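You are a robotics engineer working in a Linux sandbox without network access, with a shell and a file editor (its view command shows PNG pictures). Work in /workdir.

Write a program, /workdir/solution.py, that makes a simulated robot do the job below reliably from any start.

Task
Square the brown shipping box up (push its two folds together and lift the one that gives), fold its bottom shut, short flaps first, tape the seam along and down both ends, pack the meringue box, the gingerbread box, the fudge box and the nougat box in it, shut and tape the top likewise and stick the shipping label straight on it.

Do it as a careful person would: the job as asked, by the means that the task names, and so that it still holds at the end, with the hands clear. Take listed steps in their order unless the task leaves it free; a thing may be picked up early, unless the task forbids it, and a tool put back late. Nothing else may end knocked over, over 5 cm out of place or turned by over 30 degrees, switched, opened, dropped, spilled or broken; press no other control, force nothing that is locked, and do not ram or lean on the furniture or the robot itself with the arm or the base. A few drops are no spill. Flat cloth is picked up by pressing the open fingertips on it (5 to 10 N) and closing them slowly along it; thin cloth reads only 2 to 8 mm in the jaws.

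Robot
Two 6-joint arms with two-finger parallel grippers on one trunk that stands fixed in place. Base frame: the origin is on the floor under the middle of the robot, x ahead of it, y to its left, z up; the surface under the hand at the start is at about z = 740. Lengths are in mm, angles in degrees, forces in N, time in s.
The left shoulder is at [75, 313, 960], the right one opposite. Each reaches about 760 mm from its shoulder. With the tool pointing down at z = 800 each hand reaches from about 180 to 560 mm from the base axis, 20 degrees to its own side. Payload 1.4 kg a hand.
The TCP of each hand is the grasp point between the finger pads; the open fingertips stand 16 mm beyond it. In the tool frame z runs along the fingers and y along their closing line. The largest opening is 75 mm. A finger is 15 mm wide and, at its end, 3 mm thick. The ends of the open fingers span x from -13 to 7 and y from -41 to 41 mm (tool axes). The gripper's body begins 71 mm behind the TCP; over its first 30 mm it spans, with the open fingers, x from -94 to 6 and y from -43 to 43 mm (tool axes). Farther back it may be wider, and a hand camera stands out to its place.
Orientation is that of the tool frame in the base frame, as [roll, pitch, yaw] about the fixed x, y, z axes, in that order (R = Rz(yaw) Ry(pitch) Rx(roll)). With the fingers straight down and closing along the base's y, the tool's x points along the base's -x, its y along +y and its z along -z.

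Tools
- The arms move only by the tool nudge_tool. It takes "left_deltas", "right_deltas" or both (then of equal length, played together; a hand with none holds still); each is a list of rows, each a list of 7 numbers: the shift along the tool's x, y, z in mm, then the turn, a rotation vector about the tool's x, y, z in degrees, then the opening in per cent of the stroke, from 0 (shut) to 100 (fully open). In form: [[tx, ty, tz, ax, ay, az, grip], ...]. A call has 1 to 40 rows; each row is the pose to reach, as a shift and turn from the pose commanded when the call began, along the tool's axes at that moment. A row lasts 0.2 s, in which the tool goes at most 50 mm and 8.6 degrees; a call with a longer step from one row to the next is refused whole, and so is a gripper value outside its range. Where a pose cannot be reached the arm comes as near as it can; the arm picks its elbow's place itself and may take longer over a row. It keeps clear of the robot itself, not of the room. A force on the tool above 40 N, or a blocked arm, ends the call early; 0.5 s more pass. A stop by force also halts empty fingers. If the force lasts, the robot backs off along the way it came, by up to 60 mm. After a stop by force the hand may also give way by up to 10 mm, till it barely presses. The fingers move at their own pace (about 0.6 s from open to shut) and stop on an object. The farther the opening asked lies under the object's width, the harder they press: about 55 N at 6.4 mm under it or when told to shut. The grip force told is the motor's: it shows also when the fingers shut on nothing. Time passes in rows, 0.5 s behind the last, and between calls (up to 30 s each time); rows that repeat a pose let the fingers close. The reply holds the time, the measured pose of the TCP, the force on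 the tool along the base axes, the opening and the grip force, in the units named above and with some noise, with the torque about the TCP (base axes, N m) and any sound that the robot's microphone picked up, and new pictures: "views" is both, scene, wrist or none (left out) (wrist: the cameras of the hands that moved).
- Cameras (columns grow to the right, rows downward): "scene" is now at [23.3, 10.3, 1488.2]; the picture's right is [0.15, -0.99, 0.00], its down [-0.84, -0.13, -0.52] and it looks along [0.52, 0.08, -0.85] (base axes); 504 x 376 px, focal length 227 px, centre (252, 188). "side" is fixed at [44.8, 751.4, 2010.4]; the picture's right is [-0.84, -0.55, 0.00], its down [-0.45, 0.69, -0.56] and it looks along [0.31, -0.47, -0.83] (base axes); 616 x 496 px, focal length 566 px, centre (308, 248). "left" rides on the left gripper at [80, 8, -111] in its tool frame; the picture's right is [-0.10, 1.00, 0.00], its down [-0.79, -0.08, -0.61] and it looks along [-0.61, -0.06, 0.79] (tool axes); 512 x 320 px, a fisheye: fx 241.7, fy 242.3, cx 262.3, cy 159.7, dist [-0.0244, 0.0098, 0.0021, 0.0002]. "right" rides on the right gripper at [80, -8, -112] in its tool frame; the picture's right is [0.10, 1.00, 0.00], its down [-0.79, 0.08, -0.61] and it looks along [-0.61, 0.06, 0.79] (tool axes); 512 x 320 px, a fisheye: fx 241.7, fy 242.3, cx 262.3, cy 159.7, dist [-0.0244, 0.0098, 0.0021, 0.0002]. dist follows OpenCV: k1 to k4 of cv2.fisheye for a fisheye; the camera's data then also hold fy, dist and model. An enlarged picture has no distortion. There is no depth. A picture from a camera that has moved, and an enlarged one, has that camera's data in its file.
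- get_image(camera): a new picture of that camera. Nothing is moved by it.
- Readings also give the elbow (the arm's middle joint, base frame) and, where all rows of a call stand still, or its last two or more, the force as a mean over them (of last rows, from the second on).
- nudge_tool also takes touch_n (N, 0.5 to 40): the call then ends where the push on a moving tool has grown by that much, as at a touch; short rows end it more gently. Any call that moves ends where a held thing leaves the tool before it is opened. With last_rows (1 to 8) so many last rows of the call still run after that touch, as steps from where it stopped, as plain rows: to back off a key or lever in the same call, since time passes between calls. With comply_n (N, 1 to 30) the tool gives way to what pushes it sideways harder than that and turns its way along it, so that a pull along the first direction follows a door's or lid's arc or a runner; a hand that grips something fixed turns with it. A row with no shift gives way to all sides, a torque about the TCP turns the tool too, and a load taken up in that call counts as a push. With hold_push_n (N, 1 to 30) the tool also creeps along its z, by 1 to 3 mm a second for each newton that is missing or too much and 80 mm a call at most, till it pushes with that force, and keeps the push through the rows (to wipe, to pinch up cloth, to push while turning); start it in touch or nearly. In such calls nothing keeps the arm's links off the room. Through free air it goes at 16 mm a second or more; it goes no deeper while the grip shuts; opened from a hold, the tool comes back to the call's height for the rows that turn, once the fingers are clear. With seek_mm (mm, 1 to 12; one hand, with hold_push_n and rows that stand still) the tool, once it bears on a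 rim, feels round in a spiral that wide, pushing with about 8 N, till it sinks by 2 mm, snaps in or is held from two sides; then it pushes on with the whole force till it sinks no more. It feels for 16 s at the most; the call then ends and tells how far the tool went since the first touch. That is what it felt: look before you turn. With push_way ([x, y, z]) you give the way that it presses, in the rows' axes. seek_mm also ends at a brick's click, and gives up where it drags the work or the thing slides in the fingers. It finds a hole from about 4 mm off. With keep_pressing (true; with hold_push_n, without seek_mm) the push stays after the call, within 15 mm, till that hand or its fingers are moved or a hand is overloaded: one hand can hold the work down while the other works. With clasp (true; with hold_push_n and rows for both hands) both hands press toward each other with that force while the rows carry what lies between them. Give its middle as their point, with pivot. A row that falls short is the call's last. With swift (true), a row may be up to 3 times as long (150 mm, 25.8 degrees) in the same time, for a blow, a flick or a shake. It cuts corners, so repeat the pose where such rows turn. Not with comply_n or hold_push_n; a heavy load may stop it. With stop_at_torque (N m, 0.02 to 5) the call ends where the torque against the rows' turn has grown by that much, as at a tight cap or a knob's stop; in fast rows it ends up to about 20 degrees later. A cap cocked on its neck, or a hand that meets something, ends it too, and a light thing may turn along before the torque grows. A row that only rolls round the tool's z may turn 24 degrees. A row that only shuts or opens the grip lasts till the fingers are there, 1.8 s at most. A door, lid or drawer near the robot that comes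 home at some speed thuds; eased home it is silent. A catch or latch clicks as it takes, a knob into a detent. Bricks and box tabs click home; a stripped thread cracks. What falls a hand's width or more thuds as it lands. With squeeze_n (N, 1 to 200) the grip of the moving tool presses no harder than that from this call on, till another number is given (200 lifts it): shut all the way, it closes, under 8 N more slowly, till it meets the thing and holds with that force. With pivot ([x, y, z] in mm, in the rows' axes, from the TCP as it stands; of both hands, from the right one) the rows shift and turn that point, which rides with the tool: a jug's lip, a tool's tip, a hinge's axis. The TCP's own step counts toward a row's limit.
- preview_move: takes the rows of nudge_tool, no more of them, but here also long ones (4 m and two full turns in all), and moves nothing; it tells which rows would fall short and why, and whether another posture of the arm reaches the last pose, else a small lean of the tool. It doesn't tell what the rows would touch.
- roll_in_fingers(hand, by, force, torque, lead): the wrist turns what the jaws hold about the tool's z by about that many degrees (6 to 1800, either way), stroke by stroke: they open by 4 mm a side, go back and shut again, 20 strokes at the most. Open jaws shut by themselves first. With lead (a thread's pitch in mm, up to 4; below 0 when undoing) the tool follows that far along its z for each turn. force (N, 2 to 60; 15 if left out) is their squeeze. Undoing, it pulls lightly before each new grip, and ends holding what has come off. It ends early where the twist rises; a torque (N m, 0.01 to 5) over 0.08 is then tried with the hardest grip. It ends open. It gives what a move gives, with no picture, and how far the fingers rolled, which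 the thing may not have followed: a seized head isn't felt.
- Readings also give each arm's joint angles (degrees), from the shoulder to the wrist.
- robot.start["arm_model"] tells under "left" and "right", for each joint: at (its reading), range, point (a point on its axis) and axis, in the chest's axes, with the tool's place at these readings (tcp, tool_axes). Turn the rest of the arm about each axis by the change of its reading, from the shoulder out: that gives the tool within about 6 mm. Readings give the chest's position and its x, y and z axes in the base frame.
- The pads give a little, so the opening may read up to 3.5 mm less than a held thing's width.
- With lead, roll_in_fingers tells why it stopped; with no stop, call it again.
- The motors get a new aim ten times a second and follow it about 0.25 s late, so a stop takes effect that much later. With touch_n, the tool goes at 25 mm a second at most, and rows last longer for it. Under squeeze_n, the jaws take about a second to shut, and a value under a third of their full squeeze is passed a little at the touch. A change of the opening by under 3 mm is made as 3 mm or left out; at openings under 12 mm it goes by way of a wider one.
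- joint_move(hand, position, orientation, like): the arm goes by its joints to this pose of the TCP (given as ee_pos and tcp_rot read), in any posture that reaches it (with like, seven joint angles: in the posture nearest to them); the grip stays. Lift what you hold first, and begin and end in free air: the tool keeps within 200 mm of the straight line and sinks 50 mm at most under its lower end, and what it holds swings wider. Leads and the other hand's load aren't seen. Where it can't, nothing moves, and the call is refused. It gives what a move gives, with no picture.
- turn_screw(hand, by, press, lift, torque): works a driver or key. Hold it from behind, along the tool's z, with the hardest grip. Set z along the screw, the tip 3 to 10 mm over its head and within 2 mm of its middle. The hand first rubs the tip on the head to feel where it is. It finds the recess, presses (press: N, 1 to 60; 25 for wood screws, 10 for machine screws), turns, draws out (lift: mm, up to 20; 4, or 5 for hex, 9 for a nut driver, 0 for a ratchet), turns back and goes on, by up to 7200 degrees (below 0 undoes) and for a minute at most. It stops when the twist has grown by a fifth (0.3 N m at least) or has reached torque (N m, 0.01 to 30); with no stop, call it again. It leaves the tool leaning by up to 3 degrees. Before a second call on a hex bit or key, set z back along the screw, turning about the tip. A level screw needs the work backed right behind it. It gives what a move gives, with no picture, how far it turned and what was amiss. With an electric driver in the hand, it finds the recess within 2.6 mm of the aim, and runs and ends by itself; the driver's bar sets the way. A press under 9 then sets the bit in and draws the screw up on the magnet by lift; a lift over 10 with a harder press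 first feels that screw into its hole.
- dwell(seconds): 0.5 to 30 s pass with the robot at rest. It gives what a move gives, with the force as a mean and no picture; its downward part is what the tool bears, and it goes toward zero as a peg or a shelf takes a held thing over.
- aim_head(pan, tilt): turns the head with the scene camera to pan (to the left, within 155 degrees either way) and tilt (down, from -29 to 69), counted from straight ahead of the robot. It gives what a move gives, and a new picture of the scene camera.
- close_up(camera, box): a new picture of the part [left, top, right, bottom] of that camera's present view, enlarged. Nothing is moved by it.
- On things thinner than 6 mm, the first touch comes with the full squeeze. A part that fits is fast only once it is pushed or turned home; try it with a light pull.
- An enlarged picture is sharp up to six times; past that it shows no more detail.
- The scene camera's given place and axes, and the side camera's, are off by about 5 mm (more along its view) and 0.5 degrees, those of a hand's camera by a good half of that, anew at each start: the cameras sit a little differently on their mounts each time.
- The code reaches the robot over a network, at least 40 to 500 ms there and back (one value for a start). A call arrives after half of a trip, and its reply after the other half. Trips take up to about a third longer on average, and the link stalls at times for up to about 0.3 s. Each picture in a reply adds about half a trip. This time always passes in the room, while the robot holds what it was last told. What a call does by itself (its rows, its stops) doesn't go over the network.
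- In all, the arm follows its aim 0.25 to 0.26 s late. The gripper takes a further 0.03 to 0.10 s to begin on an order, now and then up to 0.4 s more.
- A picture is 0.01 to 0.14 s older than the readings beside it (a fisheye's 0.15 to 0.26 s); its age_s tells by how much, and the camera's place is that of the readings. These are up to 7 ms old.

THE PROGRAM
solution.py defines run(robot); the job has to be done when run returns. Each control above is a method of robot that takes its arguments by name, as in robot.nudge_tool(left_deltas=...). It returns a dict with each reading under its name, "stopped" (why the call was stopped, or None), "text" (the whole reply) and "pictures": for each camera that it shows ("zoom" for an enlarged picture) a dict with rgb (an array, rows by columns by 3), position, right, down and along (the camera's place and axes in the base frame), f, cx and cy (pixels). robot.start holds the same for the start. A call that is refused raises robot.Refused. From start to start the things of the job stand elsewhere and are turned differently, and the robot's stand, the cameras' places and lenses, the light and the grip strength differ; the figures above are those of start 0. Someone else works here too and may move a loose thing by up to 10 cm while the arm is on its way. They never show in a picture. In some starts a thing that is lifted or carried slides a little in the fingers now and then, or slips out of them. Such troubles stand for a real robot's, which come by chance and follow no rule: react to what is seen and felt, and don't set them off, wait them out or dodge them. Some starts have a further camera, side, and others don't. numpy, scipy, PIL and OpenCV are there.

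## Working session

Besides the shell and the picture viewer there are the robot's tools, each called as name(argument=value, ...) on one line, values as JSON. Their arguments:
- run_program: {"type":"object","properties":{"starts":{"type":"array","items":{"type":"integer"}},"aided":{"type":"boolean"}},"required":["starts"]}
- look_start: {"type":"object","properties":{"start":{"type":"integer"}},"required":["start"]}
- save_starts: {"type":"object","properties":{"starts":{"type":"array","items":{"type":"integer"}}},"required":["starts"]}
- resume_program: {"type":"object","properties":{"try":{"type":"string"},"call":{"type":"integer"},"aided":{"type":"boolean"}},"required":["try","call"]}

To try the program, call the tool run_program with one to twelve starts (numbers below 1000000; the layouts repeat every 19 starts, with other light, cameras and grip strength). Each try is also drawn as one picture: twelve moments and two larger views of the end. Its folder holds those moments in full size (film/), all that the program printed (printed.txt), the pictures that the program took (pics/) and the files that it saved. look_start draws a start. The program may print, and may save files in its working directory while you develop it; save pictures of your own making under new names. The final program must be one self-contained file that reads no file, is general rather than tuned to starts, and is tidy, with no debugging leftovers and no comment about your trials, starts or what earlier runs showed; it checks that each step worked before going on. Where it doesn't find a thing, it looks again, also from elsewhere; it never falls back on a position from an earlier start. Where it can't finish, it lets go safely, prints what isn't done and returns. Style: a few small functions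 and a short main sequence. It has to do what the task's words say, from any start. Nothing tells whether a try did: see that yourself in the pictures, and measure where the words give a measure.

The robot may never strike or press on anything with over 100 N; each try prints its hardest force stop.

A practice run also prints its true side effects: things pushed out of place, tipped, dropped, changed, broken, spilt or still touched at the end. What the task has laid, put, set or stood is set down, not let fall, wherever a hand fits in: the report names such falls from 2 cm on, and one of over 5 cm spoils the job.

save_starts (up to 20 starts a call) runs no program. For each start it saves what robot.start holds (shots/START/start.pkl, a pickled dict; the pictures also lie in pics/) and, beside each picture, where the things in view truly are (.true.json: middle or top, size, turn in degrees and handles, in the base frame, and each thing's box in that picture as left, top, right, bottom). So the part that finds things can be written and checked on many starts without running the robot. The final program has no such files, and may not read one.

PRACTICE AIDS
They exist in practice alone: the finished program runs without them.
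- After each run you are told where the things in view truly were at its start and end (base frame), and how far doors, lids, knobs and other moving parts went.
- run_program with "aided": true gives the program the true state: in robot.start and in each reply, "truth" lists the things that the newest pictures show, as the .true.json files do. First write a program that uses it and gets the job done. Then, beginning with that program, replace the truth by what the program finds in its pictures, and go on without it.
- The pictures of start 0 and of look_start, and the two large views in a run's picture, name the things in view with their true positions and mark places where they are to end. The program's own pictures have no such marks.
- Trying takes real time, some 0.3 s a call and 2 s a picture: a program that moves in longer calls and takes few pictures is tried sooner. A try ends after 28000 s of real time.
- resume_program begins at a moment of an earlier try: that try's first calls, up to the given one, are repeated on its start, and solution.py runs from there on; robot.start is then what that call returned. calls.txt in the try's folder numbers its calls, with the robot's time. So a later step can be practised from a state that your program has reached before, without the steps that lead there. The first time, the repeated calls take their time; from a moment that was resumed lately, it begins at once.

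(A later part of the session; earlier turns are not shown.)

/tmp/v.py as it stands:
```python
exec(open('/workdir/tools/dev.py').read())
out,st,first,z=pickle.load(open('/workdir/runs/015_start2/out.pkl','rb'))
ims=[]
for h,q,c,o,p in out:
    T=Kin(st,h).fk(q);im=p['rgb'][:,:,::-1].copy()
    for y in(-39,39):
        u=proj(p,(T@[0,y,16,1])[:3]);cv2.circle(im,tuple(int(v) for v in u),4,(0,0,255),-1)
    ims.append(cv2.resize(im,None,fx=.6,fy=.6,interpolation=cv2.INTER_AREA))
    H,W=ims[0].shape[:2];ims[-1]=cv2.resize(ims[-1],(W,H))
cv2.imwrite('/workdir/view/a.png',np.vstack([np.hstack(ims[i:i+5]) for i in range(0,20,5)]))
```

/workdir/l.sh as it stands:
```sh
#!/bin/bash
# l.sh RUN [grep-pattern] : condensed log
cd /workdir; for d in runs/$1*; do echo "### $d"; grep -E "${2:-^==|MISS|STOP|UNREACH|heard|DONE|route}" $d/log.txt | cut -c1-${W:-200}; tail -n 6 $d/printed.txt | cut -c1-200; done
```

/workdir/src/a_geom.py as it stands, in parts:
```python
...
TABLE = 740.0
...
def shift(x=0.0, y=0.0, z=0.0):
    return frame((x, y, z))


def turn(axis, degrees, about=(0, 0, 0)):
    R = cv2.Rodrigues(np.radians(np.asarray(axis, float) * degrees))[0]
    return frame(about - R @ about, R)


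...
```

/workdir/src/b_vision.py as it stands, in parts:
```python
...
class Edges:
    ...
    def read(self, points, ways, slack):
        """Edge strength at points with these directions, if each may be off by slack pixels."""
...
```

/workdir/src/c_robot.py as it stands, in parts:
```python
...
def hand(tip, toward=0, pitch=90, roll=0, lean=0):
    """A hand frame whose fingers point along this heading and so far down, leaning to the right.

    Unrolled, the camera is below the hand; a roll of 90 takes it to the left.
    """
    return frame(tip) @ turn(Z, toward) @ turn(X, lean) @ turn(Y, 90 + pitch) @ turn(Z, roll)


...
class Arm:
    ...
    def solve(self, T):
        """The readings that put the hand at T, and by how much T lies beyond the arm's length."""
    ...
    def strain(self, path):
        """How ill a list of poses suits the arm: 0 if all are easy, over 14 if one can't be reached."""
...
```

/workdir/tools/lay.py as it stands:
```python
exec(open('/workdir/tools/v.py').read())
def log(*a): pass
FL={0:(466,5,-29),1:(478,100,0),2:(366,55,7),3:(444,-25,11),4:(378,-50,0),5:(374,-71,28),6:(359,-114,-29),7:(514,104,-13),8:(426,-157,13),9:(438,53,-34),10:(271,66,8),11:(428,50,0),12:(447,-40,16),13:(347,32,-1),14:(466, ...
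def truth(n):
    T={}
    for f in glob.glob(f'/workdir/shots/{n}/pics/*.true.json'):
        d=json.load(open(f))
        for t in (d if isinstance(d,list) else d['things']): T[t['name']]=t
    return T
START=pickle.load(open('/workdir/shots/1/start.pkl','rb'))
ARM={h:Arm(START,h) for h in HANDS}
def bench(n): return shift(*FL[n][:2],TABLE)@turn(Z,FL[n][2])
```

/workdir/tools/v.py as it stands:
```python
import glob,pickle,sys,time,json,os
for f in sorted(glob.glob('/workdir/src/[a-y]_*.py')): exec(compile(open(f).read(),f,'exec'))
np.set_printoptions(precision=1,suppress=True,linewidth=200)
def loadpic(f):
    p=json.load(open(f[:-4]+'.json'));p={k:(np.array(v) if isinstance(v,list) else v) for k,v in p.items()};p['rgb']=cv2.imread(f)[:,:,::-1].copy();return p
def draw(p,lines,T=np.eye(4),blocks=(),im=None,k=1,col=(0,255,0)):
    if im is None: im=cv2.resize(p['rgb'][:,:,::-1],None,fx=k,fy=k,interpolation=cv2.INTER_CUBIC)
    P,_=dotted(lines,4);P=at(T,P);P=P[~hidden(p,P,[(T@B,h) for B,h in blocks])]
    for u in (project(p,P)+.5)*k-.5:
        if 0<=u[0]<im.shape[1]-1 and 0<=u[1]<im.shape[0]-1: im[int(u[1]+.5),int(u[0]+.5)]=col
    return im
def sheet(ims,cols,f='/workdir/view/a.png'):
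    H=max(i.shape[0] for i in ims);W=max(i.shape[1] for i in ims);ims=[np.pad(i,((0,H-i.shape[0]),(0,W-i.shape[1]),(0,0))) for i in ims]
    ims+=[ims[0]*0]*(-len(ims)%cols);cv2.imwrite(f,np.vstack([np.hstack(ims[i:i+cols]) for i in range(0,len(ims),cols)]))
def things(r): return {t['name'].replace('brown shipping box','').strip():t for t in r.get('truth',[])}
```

resume_program(try="093_start10", call=324, aided=true)

```text
start 10: the program ran to its end; ended at 600 s after 0 calls; force stops 0; side effects: none; picture: runs/095_start10/film.png
truly, at the start (base frame, mm): brown shipping box middle [259.0, 146.0, 742.0], turned -82.0 degrees; meringue box middle [219.0, 356.0, 761.0], turned -93.0 degrees; brown shipping box inside top [215.0, 139.0, 823.0], turned -82.0 degrees; gingerbread box middle [304.0, 461.0, 757.0], turned 7.0 degrees; fudge box middle [320.0, -429.0, 755.0], turned 58.0 degrees; nougat box middle [214.0, -408.0, 754.0], turned -58.0 degrees; shipping label middle [483.0, 347.0, 815.0], turned -99.0 degrees; brown shipping box left top flap middle [341.0, 189.0, 748.0], turned to 0.0 degrees (shut 90.0, open 0.0); brown shipping box left wall middle [254.0, 176.0, 748.0], turned to 2.0 degrees (shut 90.0, open 0.0); brown shipping box front top flap middle [349.0, 159.0, 742.0], turned to 0.0 degrees (shut 90.0, open 0.0); red tape gun middle [432.0, -269.0, 769.0], turned -4.0 degrees; brown shipping box left bottom flap middle [168.0, 163.0, 748.0], turned to 0.0 degrees (shut 90.0, open 0.0); brown shipping box front bottom flap middle [169.0, 132.0, 742.0], turned to 0.0 degrees (shut 90.0, open 0.0); label feeder middle [508.0, 343.0, 777.0], turned -99.0 degrees; short toadstool stem middle [298.0, -620.0, 777.0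], turned -90.0 degrees; chocolate fir middle [398.0, -620.0, 795.0], turned -90.0 degrees
truly, at the end (base frame, mm): brown shipping box middle [413.0, -80.0, 871.0], turned -23.0 degrees; meringue box middle [219.0, 356.0, 761.0], turned -93.0 degrees; brown shipping box inside top [445.0, -5.0, 916.0], turned -23.0 degrees; gingerbread box middle [304.0, 461.0, 757.0], turned 7.0 degrees; fudge box middle [320.0, -429.0, 755.0], turned 58.0 degrees; nougat box middle [214.0, -408.0, 754.0], turned -58.0 degrees; shipping label middle [483.0, 347.0, 815.0], turned -99.0 degrees; short toadstool stem middle [298.0, -620.0, 777.0], turned -90.0 degrees; chocolate fir middle [398.0, -620.0, 795.0], turned -90.0 degrees; tall toadstool stem middle [348.0, -670.0, 788.0], turned -90.0 degrees; cake pillar middle [448.0, -620.0, 801.0], turned -90.0 degrees; chocolate fir middle [398.0, -670.0, 795.0], turned -90.0 degrees; short toadstool stem middle [298.0, -720.0, 777.0], turned -90.0 degrees; cake pillar middle [448.0, -670.0, 801.0], turned -90.0 degrees; chocolate fir middle [398.0, -720.0, 795.0], turned -90.0 degrees; drying block middle [373.0, -695.0, 754.0], turned -90.0 degrees
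truly, parts that move: brown shipping box left top flap turns from 90 (shut) to 0 (open) degrees: 0 at the start, 0 to 0.3 on the way, 0.2 at the end; brown shipping box left wall turns from 90 (shut) to 0 (open) degrees: 2 at the start, 2 to 135 on the way, 89.3 at the end; brown shipping box front top flap turns from 90 (shut) to 0 (open) degrees: 0 at the start, -1 to 1.6 on the way, 0.6 at the end; brown shipping box left bottom flap turns from 90 (shut) to 0 (open) degrees: 0 at the start, 0 to 135.4 on the way, 86.9 at the end; brown shipping box front bottom flap turns from 90 (shut) to 0 (open) degrees: 0 at the start, -0.5 to 66.3 on the way, 37.5 at the end; brown shipping box back wall turns from 90 (shut) to 0 (open) degrees: 178 at the start, 45 to 178 on the way, 90.7 at the end; brown shipping box back bottom flap turns from 90 (shut) to 0 (open) degrees: 0 at the start, 0 to 90.3 on the way, 52.7 at the end; brown shipping box back top flap turns from 90 (shut) to 0 (open) degrees: 0 at the start, -1.9 to 1.7 on the way, -1.8 at the end
```

```bash
cd /workdir; ./l.sh 094
```

```text
### runs/094_start14
== 0 look_round call 0 t=0 16:53
== 1 calibrate call 15 t=7 16:53
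== 2 calibrate call 15 t=7 16:53
== 3 square_up call 15 t=7 16:53
== 4 stand_up call 143 t=248 16:56
UNREACH 1 left 0 [ 25.7  44.1  30.2  88.   71.5 -43.4]
UNREACH 2 left 2 [ 24.8  45.7  24.   92.9  71.3 -44.2]
== 5 fold_short call 173 t=304 16:56
== 6 fold_long call 203 t=371 16:57
== 7 tape call 296 t=574 16:59
UNREACH 1 left travel [23.6 50.3 33.5 87.1 66.3 -4.5] 0
  #457 heard: snap
route right 13 (0, 30) 13.995261969797042 18.324214161402068
== 8 put_gun call 471 t=863 17:06
route right 7 (0, 24) 18.324214161402068 104.19763772759924
== 9 turn_over call 534 t=985 17:09
== 10 pack call 562 t=1042 17:10
== 11 pack call 613 t=1138 17:12
== 12 pack call 653 t=1199 17:13
MISS pack the fingers missed the fudge box
== 13 pack call 710 t=1295 17:14
== 14 fold_short call 752 t=1364 17:15
== 15 fold_long call 782 t=1428 17:15
STOP None ["left hand out of reach, approached as far as the arm can: row 2 (row 2: the arm would meet the robot's body; short by 8.0 mm and 1.0 degrees)"]
route left 19 (np.float64(0.3976529688760486), 36) -4.67529742495249 106.47992975671411
== 16 tape call 866 t=1617 17:18
### runs/094_start15
== 0 look_round call 0 t=0 16:53
== 1 calibrate call 15 t=5 16:53
== 2 calibrate call 15 t=5 16:53
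== 3 square_up call 15 t=5 16:53
== 4 stand_up call 104 t=164 16:55
== 5 fold_short call 134 t=217 16:55
== 6 fold_long call 164 t=283 16:56
UNREACH 1 right travel [ 37.   53.8  13.6  90.1 102.3  19.5] 7.295818213392295
== 7 tape call 233 t=441 16:58
  #397 heard: snap
route right 13 (0, 30) 14.028738806448843 24.688264289595764
== 8 put_gun call 408 t=719 17:03
MISS put_gun the gun isn't in the fingers
route right 7 (0, 22) 18.629165080079133 100.6383104151515
MISS put_gun the gun isn't in the fingers
MISS put_gun the gun isn't in the fingers
== None withdraw call 483 t=896 17:07
== 17 put_gun call 491 t=924 17:08
MISS put_gun the gun isn't in the fingers
route right 12 (np.float64(0.8276301851008085), 37) 23.178839522043276 24.247787856377485
Stopped, because the gun isn't in the fingers. Not done: put the tape gun back; turn the box over; pack the meringue box; pack the gingerbread box; pack the fudge box; pack the nougat box; fold the to
### runs/094_start17
== 0 look_round call 0 t=0 16:53
== 1 calibrate call 16 t=7 16:53
== 2 calibrate call 16 t=7 16:53
== 3 square_up call 16 t=7 16:53
MISS square_up the folds stay flat
MISS square_up the fingers find no hold on the lower flap
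MISS square_up the fingers find no hold on the lower flap
== None withdraw call 224 t=422 16:57
Stopped, because the fingers find no hold on the lower flap. Not done: square the box up; stand it bottom up; fold the bottom's short flaps; fold the bottom's long flaps; tape the bottom; put the tape
### runs/094_start7
== 0 look_round call 0 t=0 16:53
== 1 calibrate call 17 t=6 16:53
== 2 calibrate call 17 t=6 16:53
== 3 square_up call 17 t=6 16:53
MISS square_up the fingers find no hold on the lower flap
STOP stopped in row 22 (right hand): the arm was blocked; the commanded pose is now the measured one []
MISS square_up stopped in row 22 (right hand): the arm was blocked; the commanded pose is now the measured one
UNREACH 1 right 3 [34.3 74.6 19.8 68.4 96.9 39.1]
UNREACH 2 right 3 [34.3 74.9 19.3 68.6 96.9 39.1]
UNREACH 3 right 3 [34.3 75.2 18.8 68.9 96.9 39.1]
STOP stopped in row 22 (right hand): the arm was blocked; the commanded pose is now the measured one []
MISS square_up stopped in row 22 (right hand): the arm was blocked; the commanded pose is now the measured one
== None withdraw call 91 t=180 16:55
UNREACH 1 right 4 [34.1 74.7 15.3 68.1 96.9 39.3]
UNREACH 2 right 4 [34.1 74.8 15.2 68.3 96.9 39.3]
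UNREACH 3 right 4 [34.1 74.8 15.1 68.5 96.9 39.3]
STOP stopped in row 18 (right hand): the arm was blocked; the commanded pose is now the measured one []
MISS withdraw stopped in row 18 (right hand): the arm was blocked; the commanded pose is now the measured one
UNREACH 20 right 0 [-42.1   5.   73.6  94.1  89.9   0.2]
Stopped, because stopped in row 22 (right hand): the arm was blocked; the commanded pose is now the measured one. Not done: square the box up; stand it bottom up; fold the bottom's short flaps; fold t
```

```bash
cd /workdir; for d in runs/094_start*; do echo "### $d"; sed -n '/== 3 sq/,/== 4 /p' $d/log.txt | grep -E "^at|^sunk|^bear|MISS|held|^room|^touch|^easiest.*\[|pinned|STOP|^search" | cut -c1-170 | head -60; done
```

```text
### runs/094_start14
search 3 [460.2  -9.  740. ] 16.0 0.47 0.91 3:1.47 11:1.25 20:1.10
room [430.   1.] 0.0 31 0
easiest 0 [0, 75] 0.0
touch -10 {'left': -0.2, 'right': -0.9}
search 3 [446.9  -4.2 740. ] 12.2 0.46 0.9 3:1.46
room [430.   1.] 0.0 32 0
easiest 0 [0, 75] 0.0
touch -16 {'left': -0.3, 'right': -1.9}
search 3 [439.1  -0.9 740. ] 8.8 0.45 0.9 3:1.45
easiest 2 [57, 5] 2.0
easiest 33 [-25, 54, 16] 17.4
touch -10 {'left': 1.1, 'right': 0.5}
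at [ 5.   0.2 -3.7]
touch -10 {'left': -0.6}
sunk 8.639984434378107 [21.4 -1.8 -7.5]
bear {'left': array([-1.9, -0. , -2.4])}
bear {'right': array([-3. , -6.1,  0.5])}
#82 pinned | bw=178 lw=2 | in [409.0, 71.0, 824.0] -83.0 | tips [325.9  27.2 743. ] [ 436.8 -175.7  748.6] | F [-3 -2 19] [ 3 -2  3]
#94 held! | bw=137 lw=43 rw=43 | in [409.0, 71.0, 824.0] -82.0 | tips [326.6  27.3 743.4] [ 424.3 -127.1  852.2] | F [-2 -1 18] [ 0 -4 -5]
search 17 [458.4  -1.6 740. ] 7.2 0.46 0.89 17:1.43 12:1.40 7:1.33
easiest 0 [-15, 85] 0.0
easiest 6 [-38, 78, 24] 1.4
touch -10 {'left': -0.9}
bear {'left': array([ 0.7, -1.6, -0.3]), 'right': array([ 0.3,  2.3, -0.2])}
search 55 [457.1  -8.  740. ] 6.1 0.48 0.91 55:1.48 45:1.30 17:0.98
#140 held! | bw=45 lw=135 | in [424.0, -64.0, 823.0] -86.0 | tips [ 264.2  490.4 1005.1] [424.7 -58.1 849.3] | F [ 1  0 -4] [ 0 -3 10]
search 96 [ 469. -148.  740.] 3.5 0.53 0.9 96:1.53 90:1.51 84:1.36
### runs/094_start15
search 3 [424.7  57.8 740. ] -0.3 0.49 0.92 3:1.49 11:1.27 20:1.14
room [430.   27.8] -8.0 4 0
room [430.   27.8] -8.0 4 0
easiest 2 [57, 5] 2.0
easiest 6 [-25, 70, 24] 1.3
touch -10 {'left': 0.0, 'right': -2.2}
at [ 6.7 -2.6 -3.2]
touch -10 {'left': 0.8}
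sunk 7.150938413383187 [27.  -4.1 -5.4]
bear {'left': array([-2.1, -0.4, -3.1])}
bear {'right': array([-1.8, -1.1, -0.3])}
#43 pinned | bw=178 lw=2 rw=2 | in [414.0, 125.0, 824.0] -91.0 | tips [322.7 100.2 743.5] [ 396.8 -118.4  744.7] | F [-2 -1 17] [ 6 -1  1]
#55 held! | bw=132 lw=48 rw=48 | in [415.0, 126.0, 823.0] -91.0 | tips [323.7 100.4 743.9] [398.3 -65.3 856.2] | F [-2 -1 17] [ 0 -4 -5]
search 17 [454.8  53.2 740. ] -1.3 0.49 0.93 17:1.49 12:1.38 23:1.31
easiest 1 [10, 85] 0.6
easiest 0 [-15, 85, 24] 0.0
touch -10 {'left': -0.9}
bear {'left': array([-4.3,  1.7, -0.3]), 'right': array([ 0.1,  8.4, -1.4])}
search 55 [453.5  57.1 740. ] -2.2 0.54 0.96 55:1.54 45:1.22 17:0.98
#101 held! | bw=45 lw=135 rw=135 | in [408.0, -2.0, 823.0] -94.0 | tips [257.2 481.8 997.8] [435.5   7.3 846.4] | F [4 2 2] [-8 -6  6]
search 96 [442.  -84.7 740. ] -4.8 0.52 0.91 96:1.52 90:1.52 84:1.45
### runs/094_start17
search 3 [466.1 -61.  740. ] 15.6 0.48 0.87 3:1.48 11:1.24 20:1.10
room [430. -61.] -8.0 9 0
easiest 0 [0, 75] 0.0
touch -10 {'left': -1.3, 'right': -0.2}
search 3 [437.9 -64.3 740. ] 5.0 0.47 0.88 3:1.47
room [430. -61.] -8.0 10 0
easiest 0 [0, 75] 0.0
touch -10 {'left': -1.7, 'right': -0.7}
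search 3 [438.8 -60.8 740. ] -0.3 0.47 0.88 3:1.47
easiest 2 [57, 5] 2.0
easiest 20 [25, 85, 16] 8.2
touch -10 {'left': -0.6, 'right': -2.0}
at [ 6.5 -1.3 -1.9]
touch -10 {'left': -0.0}
sunk 8.011968922699339 [22.  -2.6 -6.4]
bear {'left': array([-3. , -1.4, -3.4])}
bear {'right': array([2.1, 1.6, 3.2])}
#84 pinned | bw=178 lw=2 rw=2 | in [423.0, 21.0, 823.0] -93.0 | tips [330.8 -18.4 741.1] [ 464.6 -225.1  748.3] | F [-5  4 16] [-5 -4 -1]
#96 held! | bw=178 lw=2 rw=2 | in [430.0, 39.0, 823.0] -87.0 | tips [336.3 -12.2 738.5] [ 463.4 -160.5  855.4] | F [-2  3 14] [ 2  0 -4]
search 3 [475.9 -41.6 740. ] 2.9 0.47 0.86 3:1.47 7:1.33 12:1.22
MISS square_up the folds stay flat
search 3 [475.7 -41.6 740. ] 2.9 0.46 0.86 3:1.46 11:1.23 20:1.05
room [430.  -61.6] -8.0 3 0
room [430.  -61.6] -8.0 3 0
easiest 0 [52, 5] 0.0
easiest 5 [25, 78, 24] 1.1
touch -10 {'left': -0.4, 'right': -0.7}
at [ 9.5 -4.4  1.3]
touch -10 {'left': 7.7}
sunk 0.3013669574793312 [26.8 -6.8  2.3]
at [15.4 -1.2 -1.5]
touch -10 {'left': 6.0}
sunk 2.016049091770924 [31.1 -1.9 -2.7]
at [18.2  1.4 -6.2]
touch -10 {'left': -2.8}
sunk 10.803995166921368 [33.2 -0.5 -9.2]
MISS square_up the fingers find no hold on the lower flap
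search 3 [521.6 -52.3 740. ] -1.5 0.49 0.85 3:1.49 11:1.23 20:1.05
room [480.  -42.3] 0.0 10 3
easiest 0 [0, 75] 0.0
touch -16 {'right': 0.4, 'left': -2.8}
search 3 [493.9 -44.3 740. ] -0.5 0.46 0.84 3:1.46
room [480.  -42.3] 0.0 8 6
easiest 0 [52, 5] 0.0
easiest 1 [0, 85, 24] 2.3
touch -10 {'left': -0.8, 'right': -1.2}
at [ 8.4 -0.3 -3.1]
touch -10 {'left': -0.7}
sunk 8.669708261621508 [25.4 -2.7 -7.1]
bear {'left': array([-2.4, -1. , -4.7])}
at [24.8  1.3 -3.8]
touch -10 {'left': -0.7}
sunk 8.737022157228466 [42.1 -1.6 -7.1]
bear {'left': array([-3. , -0.9, -5.6])}
at [40.4 -1.3 -0.9]
touch -10 {'left': 7.0}
sunk 0.9683414095806029 [58.7 -4.6 -2.1]
MISS square_up the fingers find no hold on the lower flap
### runs/094_start7
search 3 [509.9 109.7 740. ] -12.8 0.51 0.93 3:1.51 11:1.28 20:1.14
room [455.   59.7] -8.0 11 30
room [455.   59.7] -8.0 11 30
easiest 0 [52, 5] 0.0
easiest 12 [-25, 62, 24] 2.7
touch -10 {'left': 0.7, 'right': -0.2}
at [11.5 -1.7 -1.1]
touch -10 {'left': 6.1}
sunk 1.9190968469073368 [24.9 -0.5 -3.3]
at [15.9 -0.4 -3.1]
touch -16 {'left': -3.6}
sunk 11.581642725676716 [33.1 -0.9 -9.7]
at [34.1 -0.3  0. ]
touch -10 {'left': -0.2}
sunk 8.20961325814028 [50.1 -0.8 -6.6]
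bear {'left': array([-2.5,  0.4, -5.1])}
MISS square_up the fingers find no hold on the lower flap
search 3 [575.2 105.5 740. ] -6.8 0.5 0.92 3:1.50 11:1.25 20:1.09
room [430.   65.5] 0.0 38 30
easiest 8 [-35, 66] 12.7
STOP stopped in row 22 (right hand): the arm was blocked; the commanded pose is now the measured one []
MISS square_up stopped in row 22 (right hand): the arm was blocked; the commanded pose is now the measured one
search 3 [575.  105.7 740. ] -6.9 0.5 0.92 3:1.50 11:1.26 20:1.08
room [430.   55.7] 0.0 35 30
easiest 8 [-35, 66] 12.6
STOP stopped in row 22 (right hand): the arm was blocked; the commanded pose is now the measured one []
MISS square_up stopped in row 22 (right hand): the arm was blocked; the commanded pose is now the measured one
STOP stopped in row 18 (right hand): the arm was blocked; the commanded pose is now the measured one []
MISS withdraw stopped in row 18 (right hand): the arm was blocked; the commanded pose is now the measured one
```

```bash
cd /workdir; ls -lt --time-style=+%H:%M exp | awk '{print $6,$7}' | sort | tr '\n' ';'; echo; ls -ltd --time-style=+%H:%M runs/0[1-4]* | awk '{print $6,$7}' | sort | tr '\n' ';'
```

```text
 ;06:23 e1.py;06:23 kin.py;06:27 e2.py;06:38 e4.py;06:40 e3.py;06:40 mot.py;06:49 e5.py;07:23 e6.py;07:24 e7.py;07:24 poses45.npy;07:35 e8.py;07:45 e11.py;07:46 e12.py;07:50 e10.py;07:54 e13.py;08:03 e9.py;08:20 e15.py;08:26 e16.py;08:32 e17.py;08:52 e14.py;09:00 e18.py;09:05 e19.py;09:20 e20.py;09:26 e21.py;09:29 e22.py;09:33 e23.py;09:39 e24.py;09:43 e25.py;09:49 e26.py;09:51 e27.py;09:54 e28.py;09:57 e29.py;10:04 e30.py;10:12 e31.py;10:12 gun.py;10:27 e32.py;11:07 e33.py;11:11 e34.py;11:17 e35.py;11:27 e36.py;11:37 e37.py;11:40 e38.py;11:52 e39.py;12:13 e40.py;12:26 e41.py;12:49 e42.py;12:55 e43.py;13:07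 e44.py;13:24 e45.py;13:39 e46.py;14:47 fr.py;15:03 sv.py;16:04 f1.py;16:52 dev.py;
06:37 runs/010_start1;06:39 runs/011_start1;06:42 runs/012_start1;06:47 runs/013_start39;06:48 runs/013_start1;06:48 runs/013_start20;07:00 runs/014_start1;07:00 runs/014_start20;07:21 runs/015_start1;07:21 runs/015_start2;07:21 runs/015_start3;07:28 runs/016_start3;07:37 runs/017_start1;07:41 runs/018_start1;07:44 runs/019_start1;07:46 runs/020_start1;07:47 runs/021_start1;07:49 runs/022_start1;07:51 runs/023_start1;07:53 runs/024_start1;07:55 runs/025_start1;07:58 runs/026_start1;08:05 runs/027_start1;08:08 runs/028_start1;08:11 runs/029_start1;08:15 runs/030_start1;08:19 runs/031_start1;08:23 runs/032_start1;08:26 runs/033_start1;08:28 runs/034_start1;08:32 runs/035_start1;08:39 runs/036_start1;08:43 runs/037_start1;08:45 runs/038_start1;08:48 runs/039_start1;08:49 runs/040_start1;08:54 runs/041_start1;09:02 runs/042_start1;09:07 runs/043_start1;09:17 runs/044_start1;09:19 runs/045_start1;09:21 runs/046_start1;09:25 runs/047_start1;09:27 runs/048_start1;09:31 runs/049_start1;
```

```bash
cd /workdir; cat exp/e18.py; echo ------; cat exp/e14.py; for r in 039 040 041; do echo "## $r"; cut -c1-200 runs/${r}_start1/log.txt | tail -n 24; done
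```

```text
def run(robot):
    g,k=resume(robot,'017_start1');B=k['box'];c=B[:3,3];F=shift(c[0],c[1],TABLE)@turn(Z,heading(B[:3,0])+90);g.focus=c+70*Z
    g.grip({'left':0})
    prise(g,F)
    g.swing({'left':PARKED});dev(g,'after')
    F=find_flat(g,F,200,(50,15))
    erect(g,F)
    g.swing({h:PARKED for h in HANDS});g.rest(5);dev(g,'end');save(g,bench=F)
------
def run(robot):
    g,k=resume(robot,'017_start1');B=k['box'];c=B[:3,3];F=shift(c[0],c[1],TABLE)@turn(Z,heading(B[:3,0])+90);g.focus=c+70*Z
    g.grip({'left':0})
    prise(g,F)
    g.swing({'left':PARKED});dev(g,'after')
    F=find_flat(g,F,200,(50,15))
    erect(g,F)
    g.rest();save(g,bench=F)
## 039
down | bw=178 lw=2 rw=2 | in [433.0, 180.0, 823.0] -90.0 | tips [390.7 136.5 750.7] [ 411.5 -109.2  736.5]
   [-73.6  41.5  10.7] [ -52.5 -204.2   -3.5] [('left wall', 2.0)]
swept | bw=178 lw=2 rw=2 | in [434.0, 170.0, 823.0] -89.0 | tips [392.3 116.8 751.1] [ 411.5 -107.8  736.3]
   [-72.   21.7  11.1] [ -52.6 -202.9   -3.7] [('left wall', 2.0)]
in | bw=178 lw=2 rw=2 | in [434.0, 170.0, 823.0] -89.0 | tips [393.4 118.5 750.4] [ 411.8 -107.9  736.7]
   [-70.9  23.4  10.4] [ -52.2 -203.    -3.3] [('left wall', 2.0)]
clasp | bw=178 lw=2 rw=2 | in [434.0, 170.0, 824.0] -89.0 | tips [397.1  95.3 755.8] [ 411.  -106.7  736.4]
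   [-67.2   0.3  15.8] [ -53.  -201.7   -3.6] [('left wall', 2.0)]
h20 | bw=178 lw=2 rw=2 | in [434.0, 170.0, 824.0] -89.0 | tips [395.8  95.  759.7] [ 411.6 -106.4  736.8]
   [-68.4  -0.1  19.7] [ -52.4 -201.5   -3.2] [('left wall', 2.0)]
h40 | bw=178 lw=2 rw=2 | in [434.0, 170.0, 824.0] -89.0 | tips [398.7  92.9 779.6] [ 411.2 -106.6  736.8]
   [-65.6  -2.2  39.6] [ -52.8 -201.7   -3.2] [('left wall', 2.0)]
h60 | bw=178 lw=2 rw=2 | in [434.0, 170.0, 824.0] -89.0 | tips [397.9  87.6 799.6] [ 411.3 -106.9  736.8]
   [-66.4  -7.4  59.6] [ -52.7 -201.9   -3.2] [('left wall', 2.0)]
rest | bw=178 lw=2 rw=2 | in [434.0, 170.0, 824.0] -89.0 | tips [396.3  87.4 800.5] [ 411.6 -105.9  737.1]
   [-68.   -7.7  60.5] [ -52.4 -201.    -2.9] [('left wall', 2.0)]
low | bw=178 lw=2 rw=2 | in [434.0, 170.0, 824.0] -89.0 | tips [398.3  93.9 769.4] [ 411.  -106.6  736.4]
   [-66.   -1.1  29.4] [ -53.1 -201.6   -3.6] [('left wall', 2.0)]
let | bw=178 lw=2 rw=2 | in [434.0, 170.0, 823.0] -89.0 | tips [400.4 111.1 765.3] [ 412.5 -109.8  737.3]
   [-63.8  16.1  25.3] [ -51.5 -204.9   -2.7] [('left wall', 2.0)]
off | bw=178 lw=2 rw=2 | in [434.0, 170.0, 823.0] -89.0 | tips [394.1 126.5 832.5] [ 412.5 -110.3  736.9]
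   [-70.2  31.4  92.5] [ -51.5 -205.3   -3.1] [('left wall', 2.0)]
## 040
over | bw=178 lw=2 rw=2 | in [433.0, 180.0, 823.0] -90.0 | tips [396.3  87.4 770.5] [ 421.2 -103.8  765.9]
   [-68.   30.4  23.8] [ -42.9 -198.9   25.9] [('left wall', 2.0)]
down | bw=178 lw=2 rw=2 | in [433.0, 180.0, 823.0] -90.0 | tips [396.6  85.6 750.7] [ 421.  -103.5  766. ]
   [-67.8  28.6   3.6] [ -43.  -198.6   26. ] [('left wall', 2.0)]
clasp | bw=178 lw=2 rw=2 | in [433.0, 177.0, 824.0] -89.0 | tips [395.9  78.7 750.8] [416.4 -98.3 736.6]
   [-68.4  21.7   3.6] [ -47.6 -193.3   -3.4] [('left wall', 2.0)]
h20 | bw=177 lw=3 rw=3 | in [427.0, 175.0, 829.0] -88.0 | tips [392.4  78.6 758.6] [417.  -98.  736.9]
   [-72.1  21.6  11.7] [ -47.  -193.1   -3.1] [('left wall', 3.1)]
h40 | bw=174 lw=6 rw=6 | in [428.0, 167.0, 844.0] -88.0 | tips [391.5  77.4 778.6] [416.6 -98.2 737. ]
   [-73.   20.4  31.9] [ -47.4 -193.2   -3. ] [('left wall', 6.2)]
h60 | bw=174 lw=6 rw=6 | in [428.0, 157.0, 868.0] -88.0 | tips [391.1  73.5 799.9] [417.2 -97.9 737.3]
   [-73.5  16.5  53.3] [ -46.8 -193.    -2.7] [('left wall', 6.5)]
rest | bw=174 lw=6 rw=6 | in [427.0, 157.0, 870.0] -87.0 | tips [390.8  73.9 800.9] [417.1 -97.9 737. ]
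   [-73.8  16.9  54.5] [ -46.9 -193.    -3. ] [('left wall', 6.5)]
low | bw=174 lw=6 rw=6 | in [428.0, 170.0, 839.0] -88.0 | tips [390.6  78.8 772. ] [416.7 -98.1 737. ]
   [-73.7  21.9  25.4] [ -47.4 -193.1   -3. ] [('left wall', 5.8)]
let | bw=178 lw=2 rw=2 | in [425.0, 178.0, 824.0] -88.0 | tips [393.   85.2 767.2] [ 418.1 -102.4  737.3]
   [-71.5  28.2  20.5] [ -45.9 -197.5   -2.7] [('left wall', 2.0)]
off | bw=178 lw=2 rw=2 | in [425.0, 178.0, 824.0] -88.0 | tips [395.5 100.5 838.6] [ 417.5 -102.8  736.9]
   [-69.   43.6  92.1] [ -46.5 -197.8   -3.1] [('left wall', 2.0)]
## 041
UNREACH right 21 [44.3 79.   7.3 86.  99.4 40.2]
UNREACH right 28 [44.7 79.8  7.3 85.6 99.5 40.6]
UNREACH right 34 [45.1 80.6  7.3 85.1 99.5 40.9]
th152 | bw=159 fbf=1 lw=21 rw=21 | in [441.0, 150.0, 823.0] -92.0 | tips [452.6 220.  941.4] [411.2  77.6 806.1]
held | bw=159 fbf=1 lw=21 rw=21 | in [441.0, 150.0, 823.0] -92.0 | tips [453.7 220.5 944.1] [411.5  79.4 805.7]
UNREACH right 5 [44.6 79.   8.8 85.2 99.5 40.5]
UNREACH right 13 [44.2 78.1  8.8 86.  99.4 40.1]
UNREACH right 16 [43.8 77.3  8.8 86.  99.3 39.7]
UNREACH right 19 [43.4 76.4  8.8 86.  99.3 39.3]
UNREACH right 22 [43.  75.6  8.8 86.  99.2 38.9]
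UNREACH right 19 [42.4 74.8  8.8 86.  99.1 38.3]
UNREACH right 15 [41.7 74.   8.8 86.  99.  37.6]
UNREACH right 12 [41.1 73.2  8.8 86.  98.9 37. ]
UNREACH right 12 [40.4 72.4  8.8 86.  98.8 36.3]
UNREACH right 12 [39.6 71.8  8.8 86.  98.7 35.5]
UNREACH right 11 [38.8 71.2  8.8 86.  98.5 34.7]
UNREACH right 9 [38.  70.6  8.8 86.  98.4 33.9]
UNREACH right 7 [37.1 71.5  5.9 86.  98.3 33.1]
UNREACH right 4 [35.7 66.8  9.4 86.  97.9 31.7]
UNREACH right 8 [35.3 64.6 12.1 86.  97.8 31.2]
UNREACH right 6 [34.8 67.7  4.  86.  97.7 30.8]
UNREACH right 12 [34.3 66.7  4.  86.  97.7 30.3]
UNREACH right 19 [33.8 65.7  4.  86.  97.7 29.8]
free | bw=160 lw=20 rw=20 | in [441.0, 150.0, 823.0] -92.0 | tips [454.1 220.6 944.5] [493.4   0.1 962.4]
```

```bash
cd /workdir; cat > /tmp/a1.py <<'EOF'
exec(open('/workdir/tools/lay.py').read())
a=ARM['left'];print(a.limits)
for bx,by,yaw in ((430,0,0),(430,60,0),(430,-60,0),(405,-90,-8),(480,60,-8),(510,104,-13),(430,-30,12),(405,42,0)):
    b=shift(bx,by,TABLE)@turn(Z,yaw);print(bx,by,yaw)
    for pitch in (85,78,70):
        for lean in (0,10,20):
            out=[]
            for roll in (180,165,-165,150,-150,135,-135):
                T=b@hand((-127,60,5),0,pitch,roll,-lean);q,bey=a.solve(T)
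                out.append('%4d:%3.0f(j7 %4.0f)'%(roll,a.strain(T),q[5]))
            if lean==10 or pitch==78: print('  ',pitch,lean,*out,q.round())
EOF
python3 /tmp/a1.py
```

```text
[[-147.  -87.    3.  -87.    3. -117.]
 [ 172.  117.  174.   87.  177.  117.]]
430 0 0
   85 10  180: 27(j7 -131)  165: 10(j7 -114) -165: 43(j7 -147)  150:  0(j7  -99) -150: 61(j7 -165)  135:  0(j7  -84) -135: 74(j7  178) [ 42.  22. 140.   7.  86. 178.]
   78 0  180: 21(j7 -125)  165:  5(j7 -109) -165: 37(j7 -141)  150:  0(j7  -93) -150: 54(j7 -158)  135:  0(j7  -78) -135: 72(j7 -176) [  50.   24.  137.   11.   99. -176.]
   78 10  180: 23(j7 -127)  165:  7(j7 -111) -165: 40(j7 -144)  150:  0(j7  -95) -150: 57(j7 -161)  135:  0(j7  -80) -135: 74(j7 -178) [  46.   22.  145.   -3.   92. -178.]
   78 20  180: 25(j7 -129)  165:  9(j7 -113) -165: 42(j7 -146)  150:  0(j7  -97) -150: 59(j7 -163)  135:  0(j7  -82) -135: 75(j7  179) [ 41.  23. 152. -17.  83. 179.]
   70 10  180: 19(j7 -123)  165:  3(j7 -107) -165: 36(j7 -140)  150:  0(j7  -92) -150: 53(j7 -157)  135:  0(j7  -77) -135: 71(j7 -175) [  50.   23.  150.  -14.   99. -175.]
430 60 0
   85 10  180: 36(j7 -140)  165: 19(j7 -123) -165: 53(j7 -157)  150:  3(j7 -107) -150: 71(j7 -175)  135:  0(j7  -92) -135: 63(j7  167) [ 31.  17. 148.   5.  84. 167.]
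   78 0  180: 29(j7 -133)  165: 12(j7 -116) -165: 46(j7 -150)  150:  0(j7 -100) -150: 63(j7 -167)  135:  0(j7  -85) -135: 71(j7  175) [ 40.  17. 148.   5.  98. 175.]
   78 10  180: 32(j7 -136)  165: 15(j7 -119) -165: 50(j7 -154)  150:  0(j7 -103) -150: 67(j7 -171)  135:  0(j7  -88) -135: 67(j7  171) [ 34.  17. 155.  -7.  89. 171.]
   78 20  180: 35(j7 -139)  165: 18(j7 -122) -165: 53(j7 -157)  150:  2(j7 -106) -150: 71(j7 -175)  135:  0(j7  -91) -135: 63(j7  167) [ 28.  19. 160. -19.  79. 167.]
   70 10  180: 28(j7 -132)  165: 11(j7 -115) -165: 45(j7 -149)  150:  0(j7 -100) -150: 63(j7 -167)  135:  0(j7  -85) -135: 71(j7  175) [ 39.  18. 161. -21.  95. 175.]
430 -60 0
   85 10  180: 20(j7 -124)  165:  4(j7 -108) -165: 36(j7 -140)  150:  0(j7  -93) -150: 53(j7 -157)  135:  0(j7  -78) -135: 70(j7 -174) [  51.   28.  129.   11.   88. -174.]
   78 0  180: 15(j7 -119)  165:  0(j7 -103) -165: 31(j7 -135)  150:  0(j7  -88) -150: 48(j7 -152)  135:  0(j7  -73) -135: 65(j7 -169) [  57.   31.  124.   18.  100. -169.]
   78 10  180: 17(j7 -121)  165:  1(j7 -105) -165: 33(j7 -137)  150:  0(j7  -90) -150: 50(j7 -154)  135:  0(j7  -75) -135: 67(j7 -171) [  54.   28.  134.    3.   94. -171.]
   78 20  180: 18(j7 -122)  165:  2(j7 -106) -165: 34(j7 -138)  150:  0(j7  -90) -150: 51(j7 -155)  135:  0(j7  -76) -135: 68(j7 -172) [  50.   28.  142.  -13.   87. -172.]
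   70 10  180: 13(j7 -117)  165:  0(j7 -102) -165: 30(j7 -134)  150:  0(j7  -87) -150: 46(j7 -150)  135:  0(j7  -72) -135: 63(j7 -167) [  58.   28.  138.   -6.  102. -167.]
405 -90 -8
   85 10  180: 26(j7 -130)  165: 10(j7 -114) -165: 42(j7 -146)  150:  0(j7  -98) -150: 59(j7 -163)  135:  0(j7  -83) -135: 76(j7 -180) [  52.   29.  129.   12.   86. -180.]
   78 0  180: 21(j7 -125)  165:  5(j7 -109) -165: 37(j7 -141)  150:  0(j7  -93) -150: 54(j7 -158)  135:  0(j7  -79) -135: 71(j7 -175) [  59.   30.  125.   17.   99. -175.]
   78 10  180: 23(j7 -127)  165:  7(j7 -111) -165: 39(j7 -143)  150:  0(j7  -95) -150: 56(j7 -160)  135:  0(j7  -80) -135: 73(j7 -177) [  55.   28.  134.    3.   92. -177.]
   78 20  180: 24(j7 -128)  165:  8(j7 -112) -165: 40(j7 -144)  150:  0(j7  -96) -150: 57(j7 -161)  135:  0(j7  -81) -135: 74(j7 -178) [  51.   28.  141.  -12.   84. -178.]
   70 10  180: 20(j7 -124)  165:  4(j7 -108) -165: 36(j7 -140)  150:  0(j7  -92) -150: 53(j7 -157)  135:  0(j7  -77) -135: 70(j7 -174) [  59.   28.  139.   -8.   99. -174.]
480 60 -8
   85 10  180: 56(j7 -160)  165: 39(j7 -143) -165: 74(j7 -178)  150: 23(j7 -127) -150: 61(j7  165)  135:  7(j7 -111) -135: 44(j7  148) [ 20.  25. 135.  13.  81. 148.]
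   78 0  180: 50(j7 -154)  165: 33(j7 -137) -165: 68(j7 -172)  150: 17(j7 -121) -150: 67(j7  171)  135:  1(j7 -105) -135: 50(j7  154) [ 27.  23. 139.   7.  94. 154.]
   78 10  180: 54(j7 -158)  165: 37(j7 -141) -165: 71(j7 -175)  150: 20(j7 -124) -150: 63(j7  167)  135:  4(j7 -108) -135: 46(j7  150) [ 21.  23. 142.   0.  83. 150.]
   78 20  180: 57(j7 -161)  165: 40(j7 -144) -165: 75(j7 -179)  150: 23(j7 -127) -150: 60(j7  164)  135:  7(j7 -111) -135: 42(j7  146) [ 15.  26. 144.  -5.  72. 146.]
   70 10  180: 51(j7 -155)  165: 34(j7 -138) -165: 69(j7 -173)  150: 18(j7 -122) -150: 66(j7  170)  135:  2(j7 -106) -135: 48(j7  152) [ 23.  23. 150. -15.  86. 152.]
510 104 -13
   85 10  180: 75(j7 -179)  165: 58(j7 -162) -165: 59(j7  163)  150: 41(j7 -145) -150: 42(j7  146)  135: 25(j7 -129) -135: 26(j7  130) [  7.  30. 126.  20.  80. 130.]
   78 0  180: 70(j7 -174)  165: 53(j7 -157) -165: 65(j7  169)  150: 36(j7 -140) -150: 48(j7  152)  135: 19(j7 -123) -135: 31(j7  135) [ 13.  25. 135.   8.  90. 135.]
   78 10  180: 74(j7 -178)  165: 57(j7 -161) -165: 61(j7  165)  150: 40(j7 -144) -150: 44(j7  148)  135: 23(j7 -127) -135: 27(j7  131) [  7.  27. 134.   7.  79. 131.]
   78 20  180: 74(j7  178)  165: 60(j7 -164) -165: 57(j7  161)  150: 43(j7 -147) -150: 40(j7  144)  135: 27(j7 -131) -135: 23(j7  127) [  2.  31. 133.   8.  68. 127.]
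   70 10  180: 72(j7 -176)  165: 55(j7 -159) -165: 63(j7  167)  150: 38(j7 -142) -150: 45(j7  149)  135: 21(j7 -125) -135: 28(j7  132) [  7.  26. 143.  -8.  78. 132.]
430 -30 12
   85 10  180:  5(j7 -109)  165:  0(j7  -93) -165: 21(j7 -125)  150:  0(j7  -79) -150: 37(j7 -141)  135:  0(j7  -64) -135: 54(j7 -158) [  55.   28.  131.   10.   91. -158.]
   78 0  180:  0(j7 -104)  165:  0(j7  -89) -165: 16(j7 -120)  150:  0(j7  -74) -150: 32(j7 -136)  135:  0(j7  -60) -135: 49(j7 -153) [  60.   32.  123.   22.  101. -153.]
   78 10  180:  1(j7 -105)  165:  0(j7  -90) -165: 17(j7 -121)  150:  0(j7  -75) -150: 33(j7 -137)  135:  0(j7  -61) -135: 50(j7 -154) [  59.   28.  133.    5.   98. -154.]
   78 20  180:  2(j7 -106)  165:  0(j7  -91) -165: 18(j7 -122)  150:  0(j7  -76) -150: 34(j7 -138)  135:  0(j7  -62) -135: 51(j7 -155) [  57.   27.  143.  -13.   94. -155.]
   70 10  180:  0(j7 -102)  165:  0(j7  -87) -165: 13(j7 -117)  150:  0(j7  -72) -150: 30(j7 -134)  135:  0(j7  -58) -135: 46(j7 -150) [  63.   29.  135.    0.  107. -150.]
405 42 0
   85 10  180: 29(j7 -133)  165: 12(j7 -116) -165: 46(j7 -150)  150:  0(j7 -100) -150: 64(j7 -168)  135:  0(j7  -85) -135: 70(j7  174) [ 39.  16. 151.   3.  85. 174.]
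   78 0  180: 21(j7 -125)  165:  5(j7 -109) -165: 38(j7 -142)  150:  0(j7  -94) -150: 56(j7 -160)  135:  0(j7  -79) -135: 74(j7 -178) [  48.   17.  149.    6.   99. -178.]
   78 10  180: 24(j7 -128)  165:  8(j7 -112) -165: 42(j7 -146)  150:  0(j7  -96) -150: 59(j7 -163)  135:  0(j7  -81) -135: 74(j7  178) [ 43.  15. 157.  -8.  91. 178.]
   78 20  180: 27(j7 -131)  165: 11(j7 -115) -165: 45(j7 -149)  150:  0(j7  -99) -150: 63(j7 -167)  135:  0(j7  -84) -135: 71(j7  175) [ 36.  18. 163. -23.  82. 175.]
   70 10  180: 20(j7 -124)  165:  4(j7 -108) -165: 37(j7 -141)  150:  0(j7  -92) -150: 55(j7 -159)  135:  0(j7  -77) -135: 73(j7 -177) [  48.   18.  162.  -20.   98. -177.]
```

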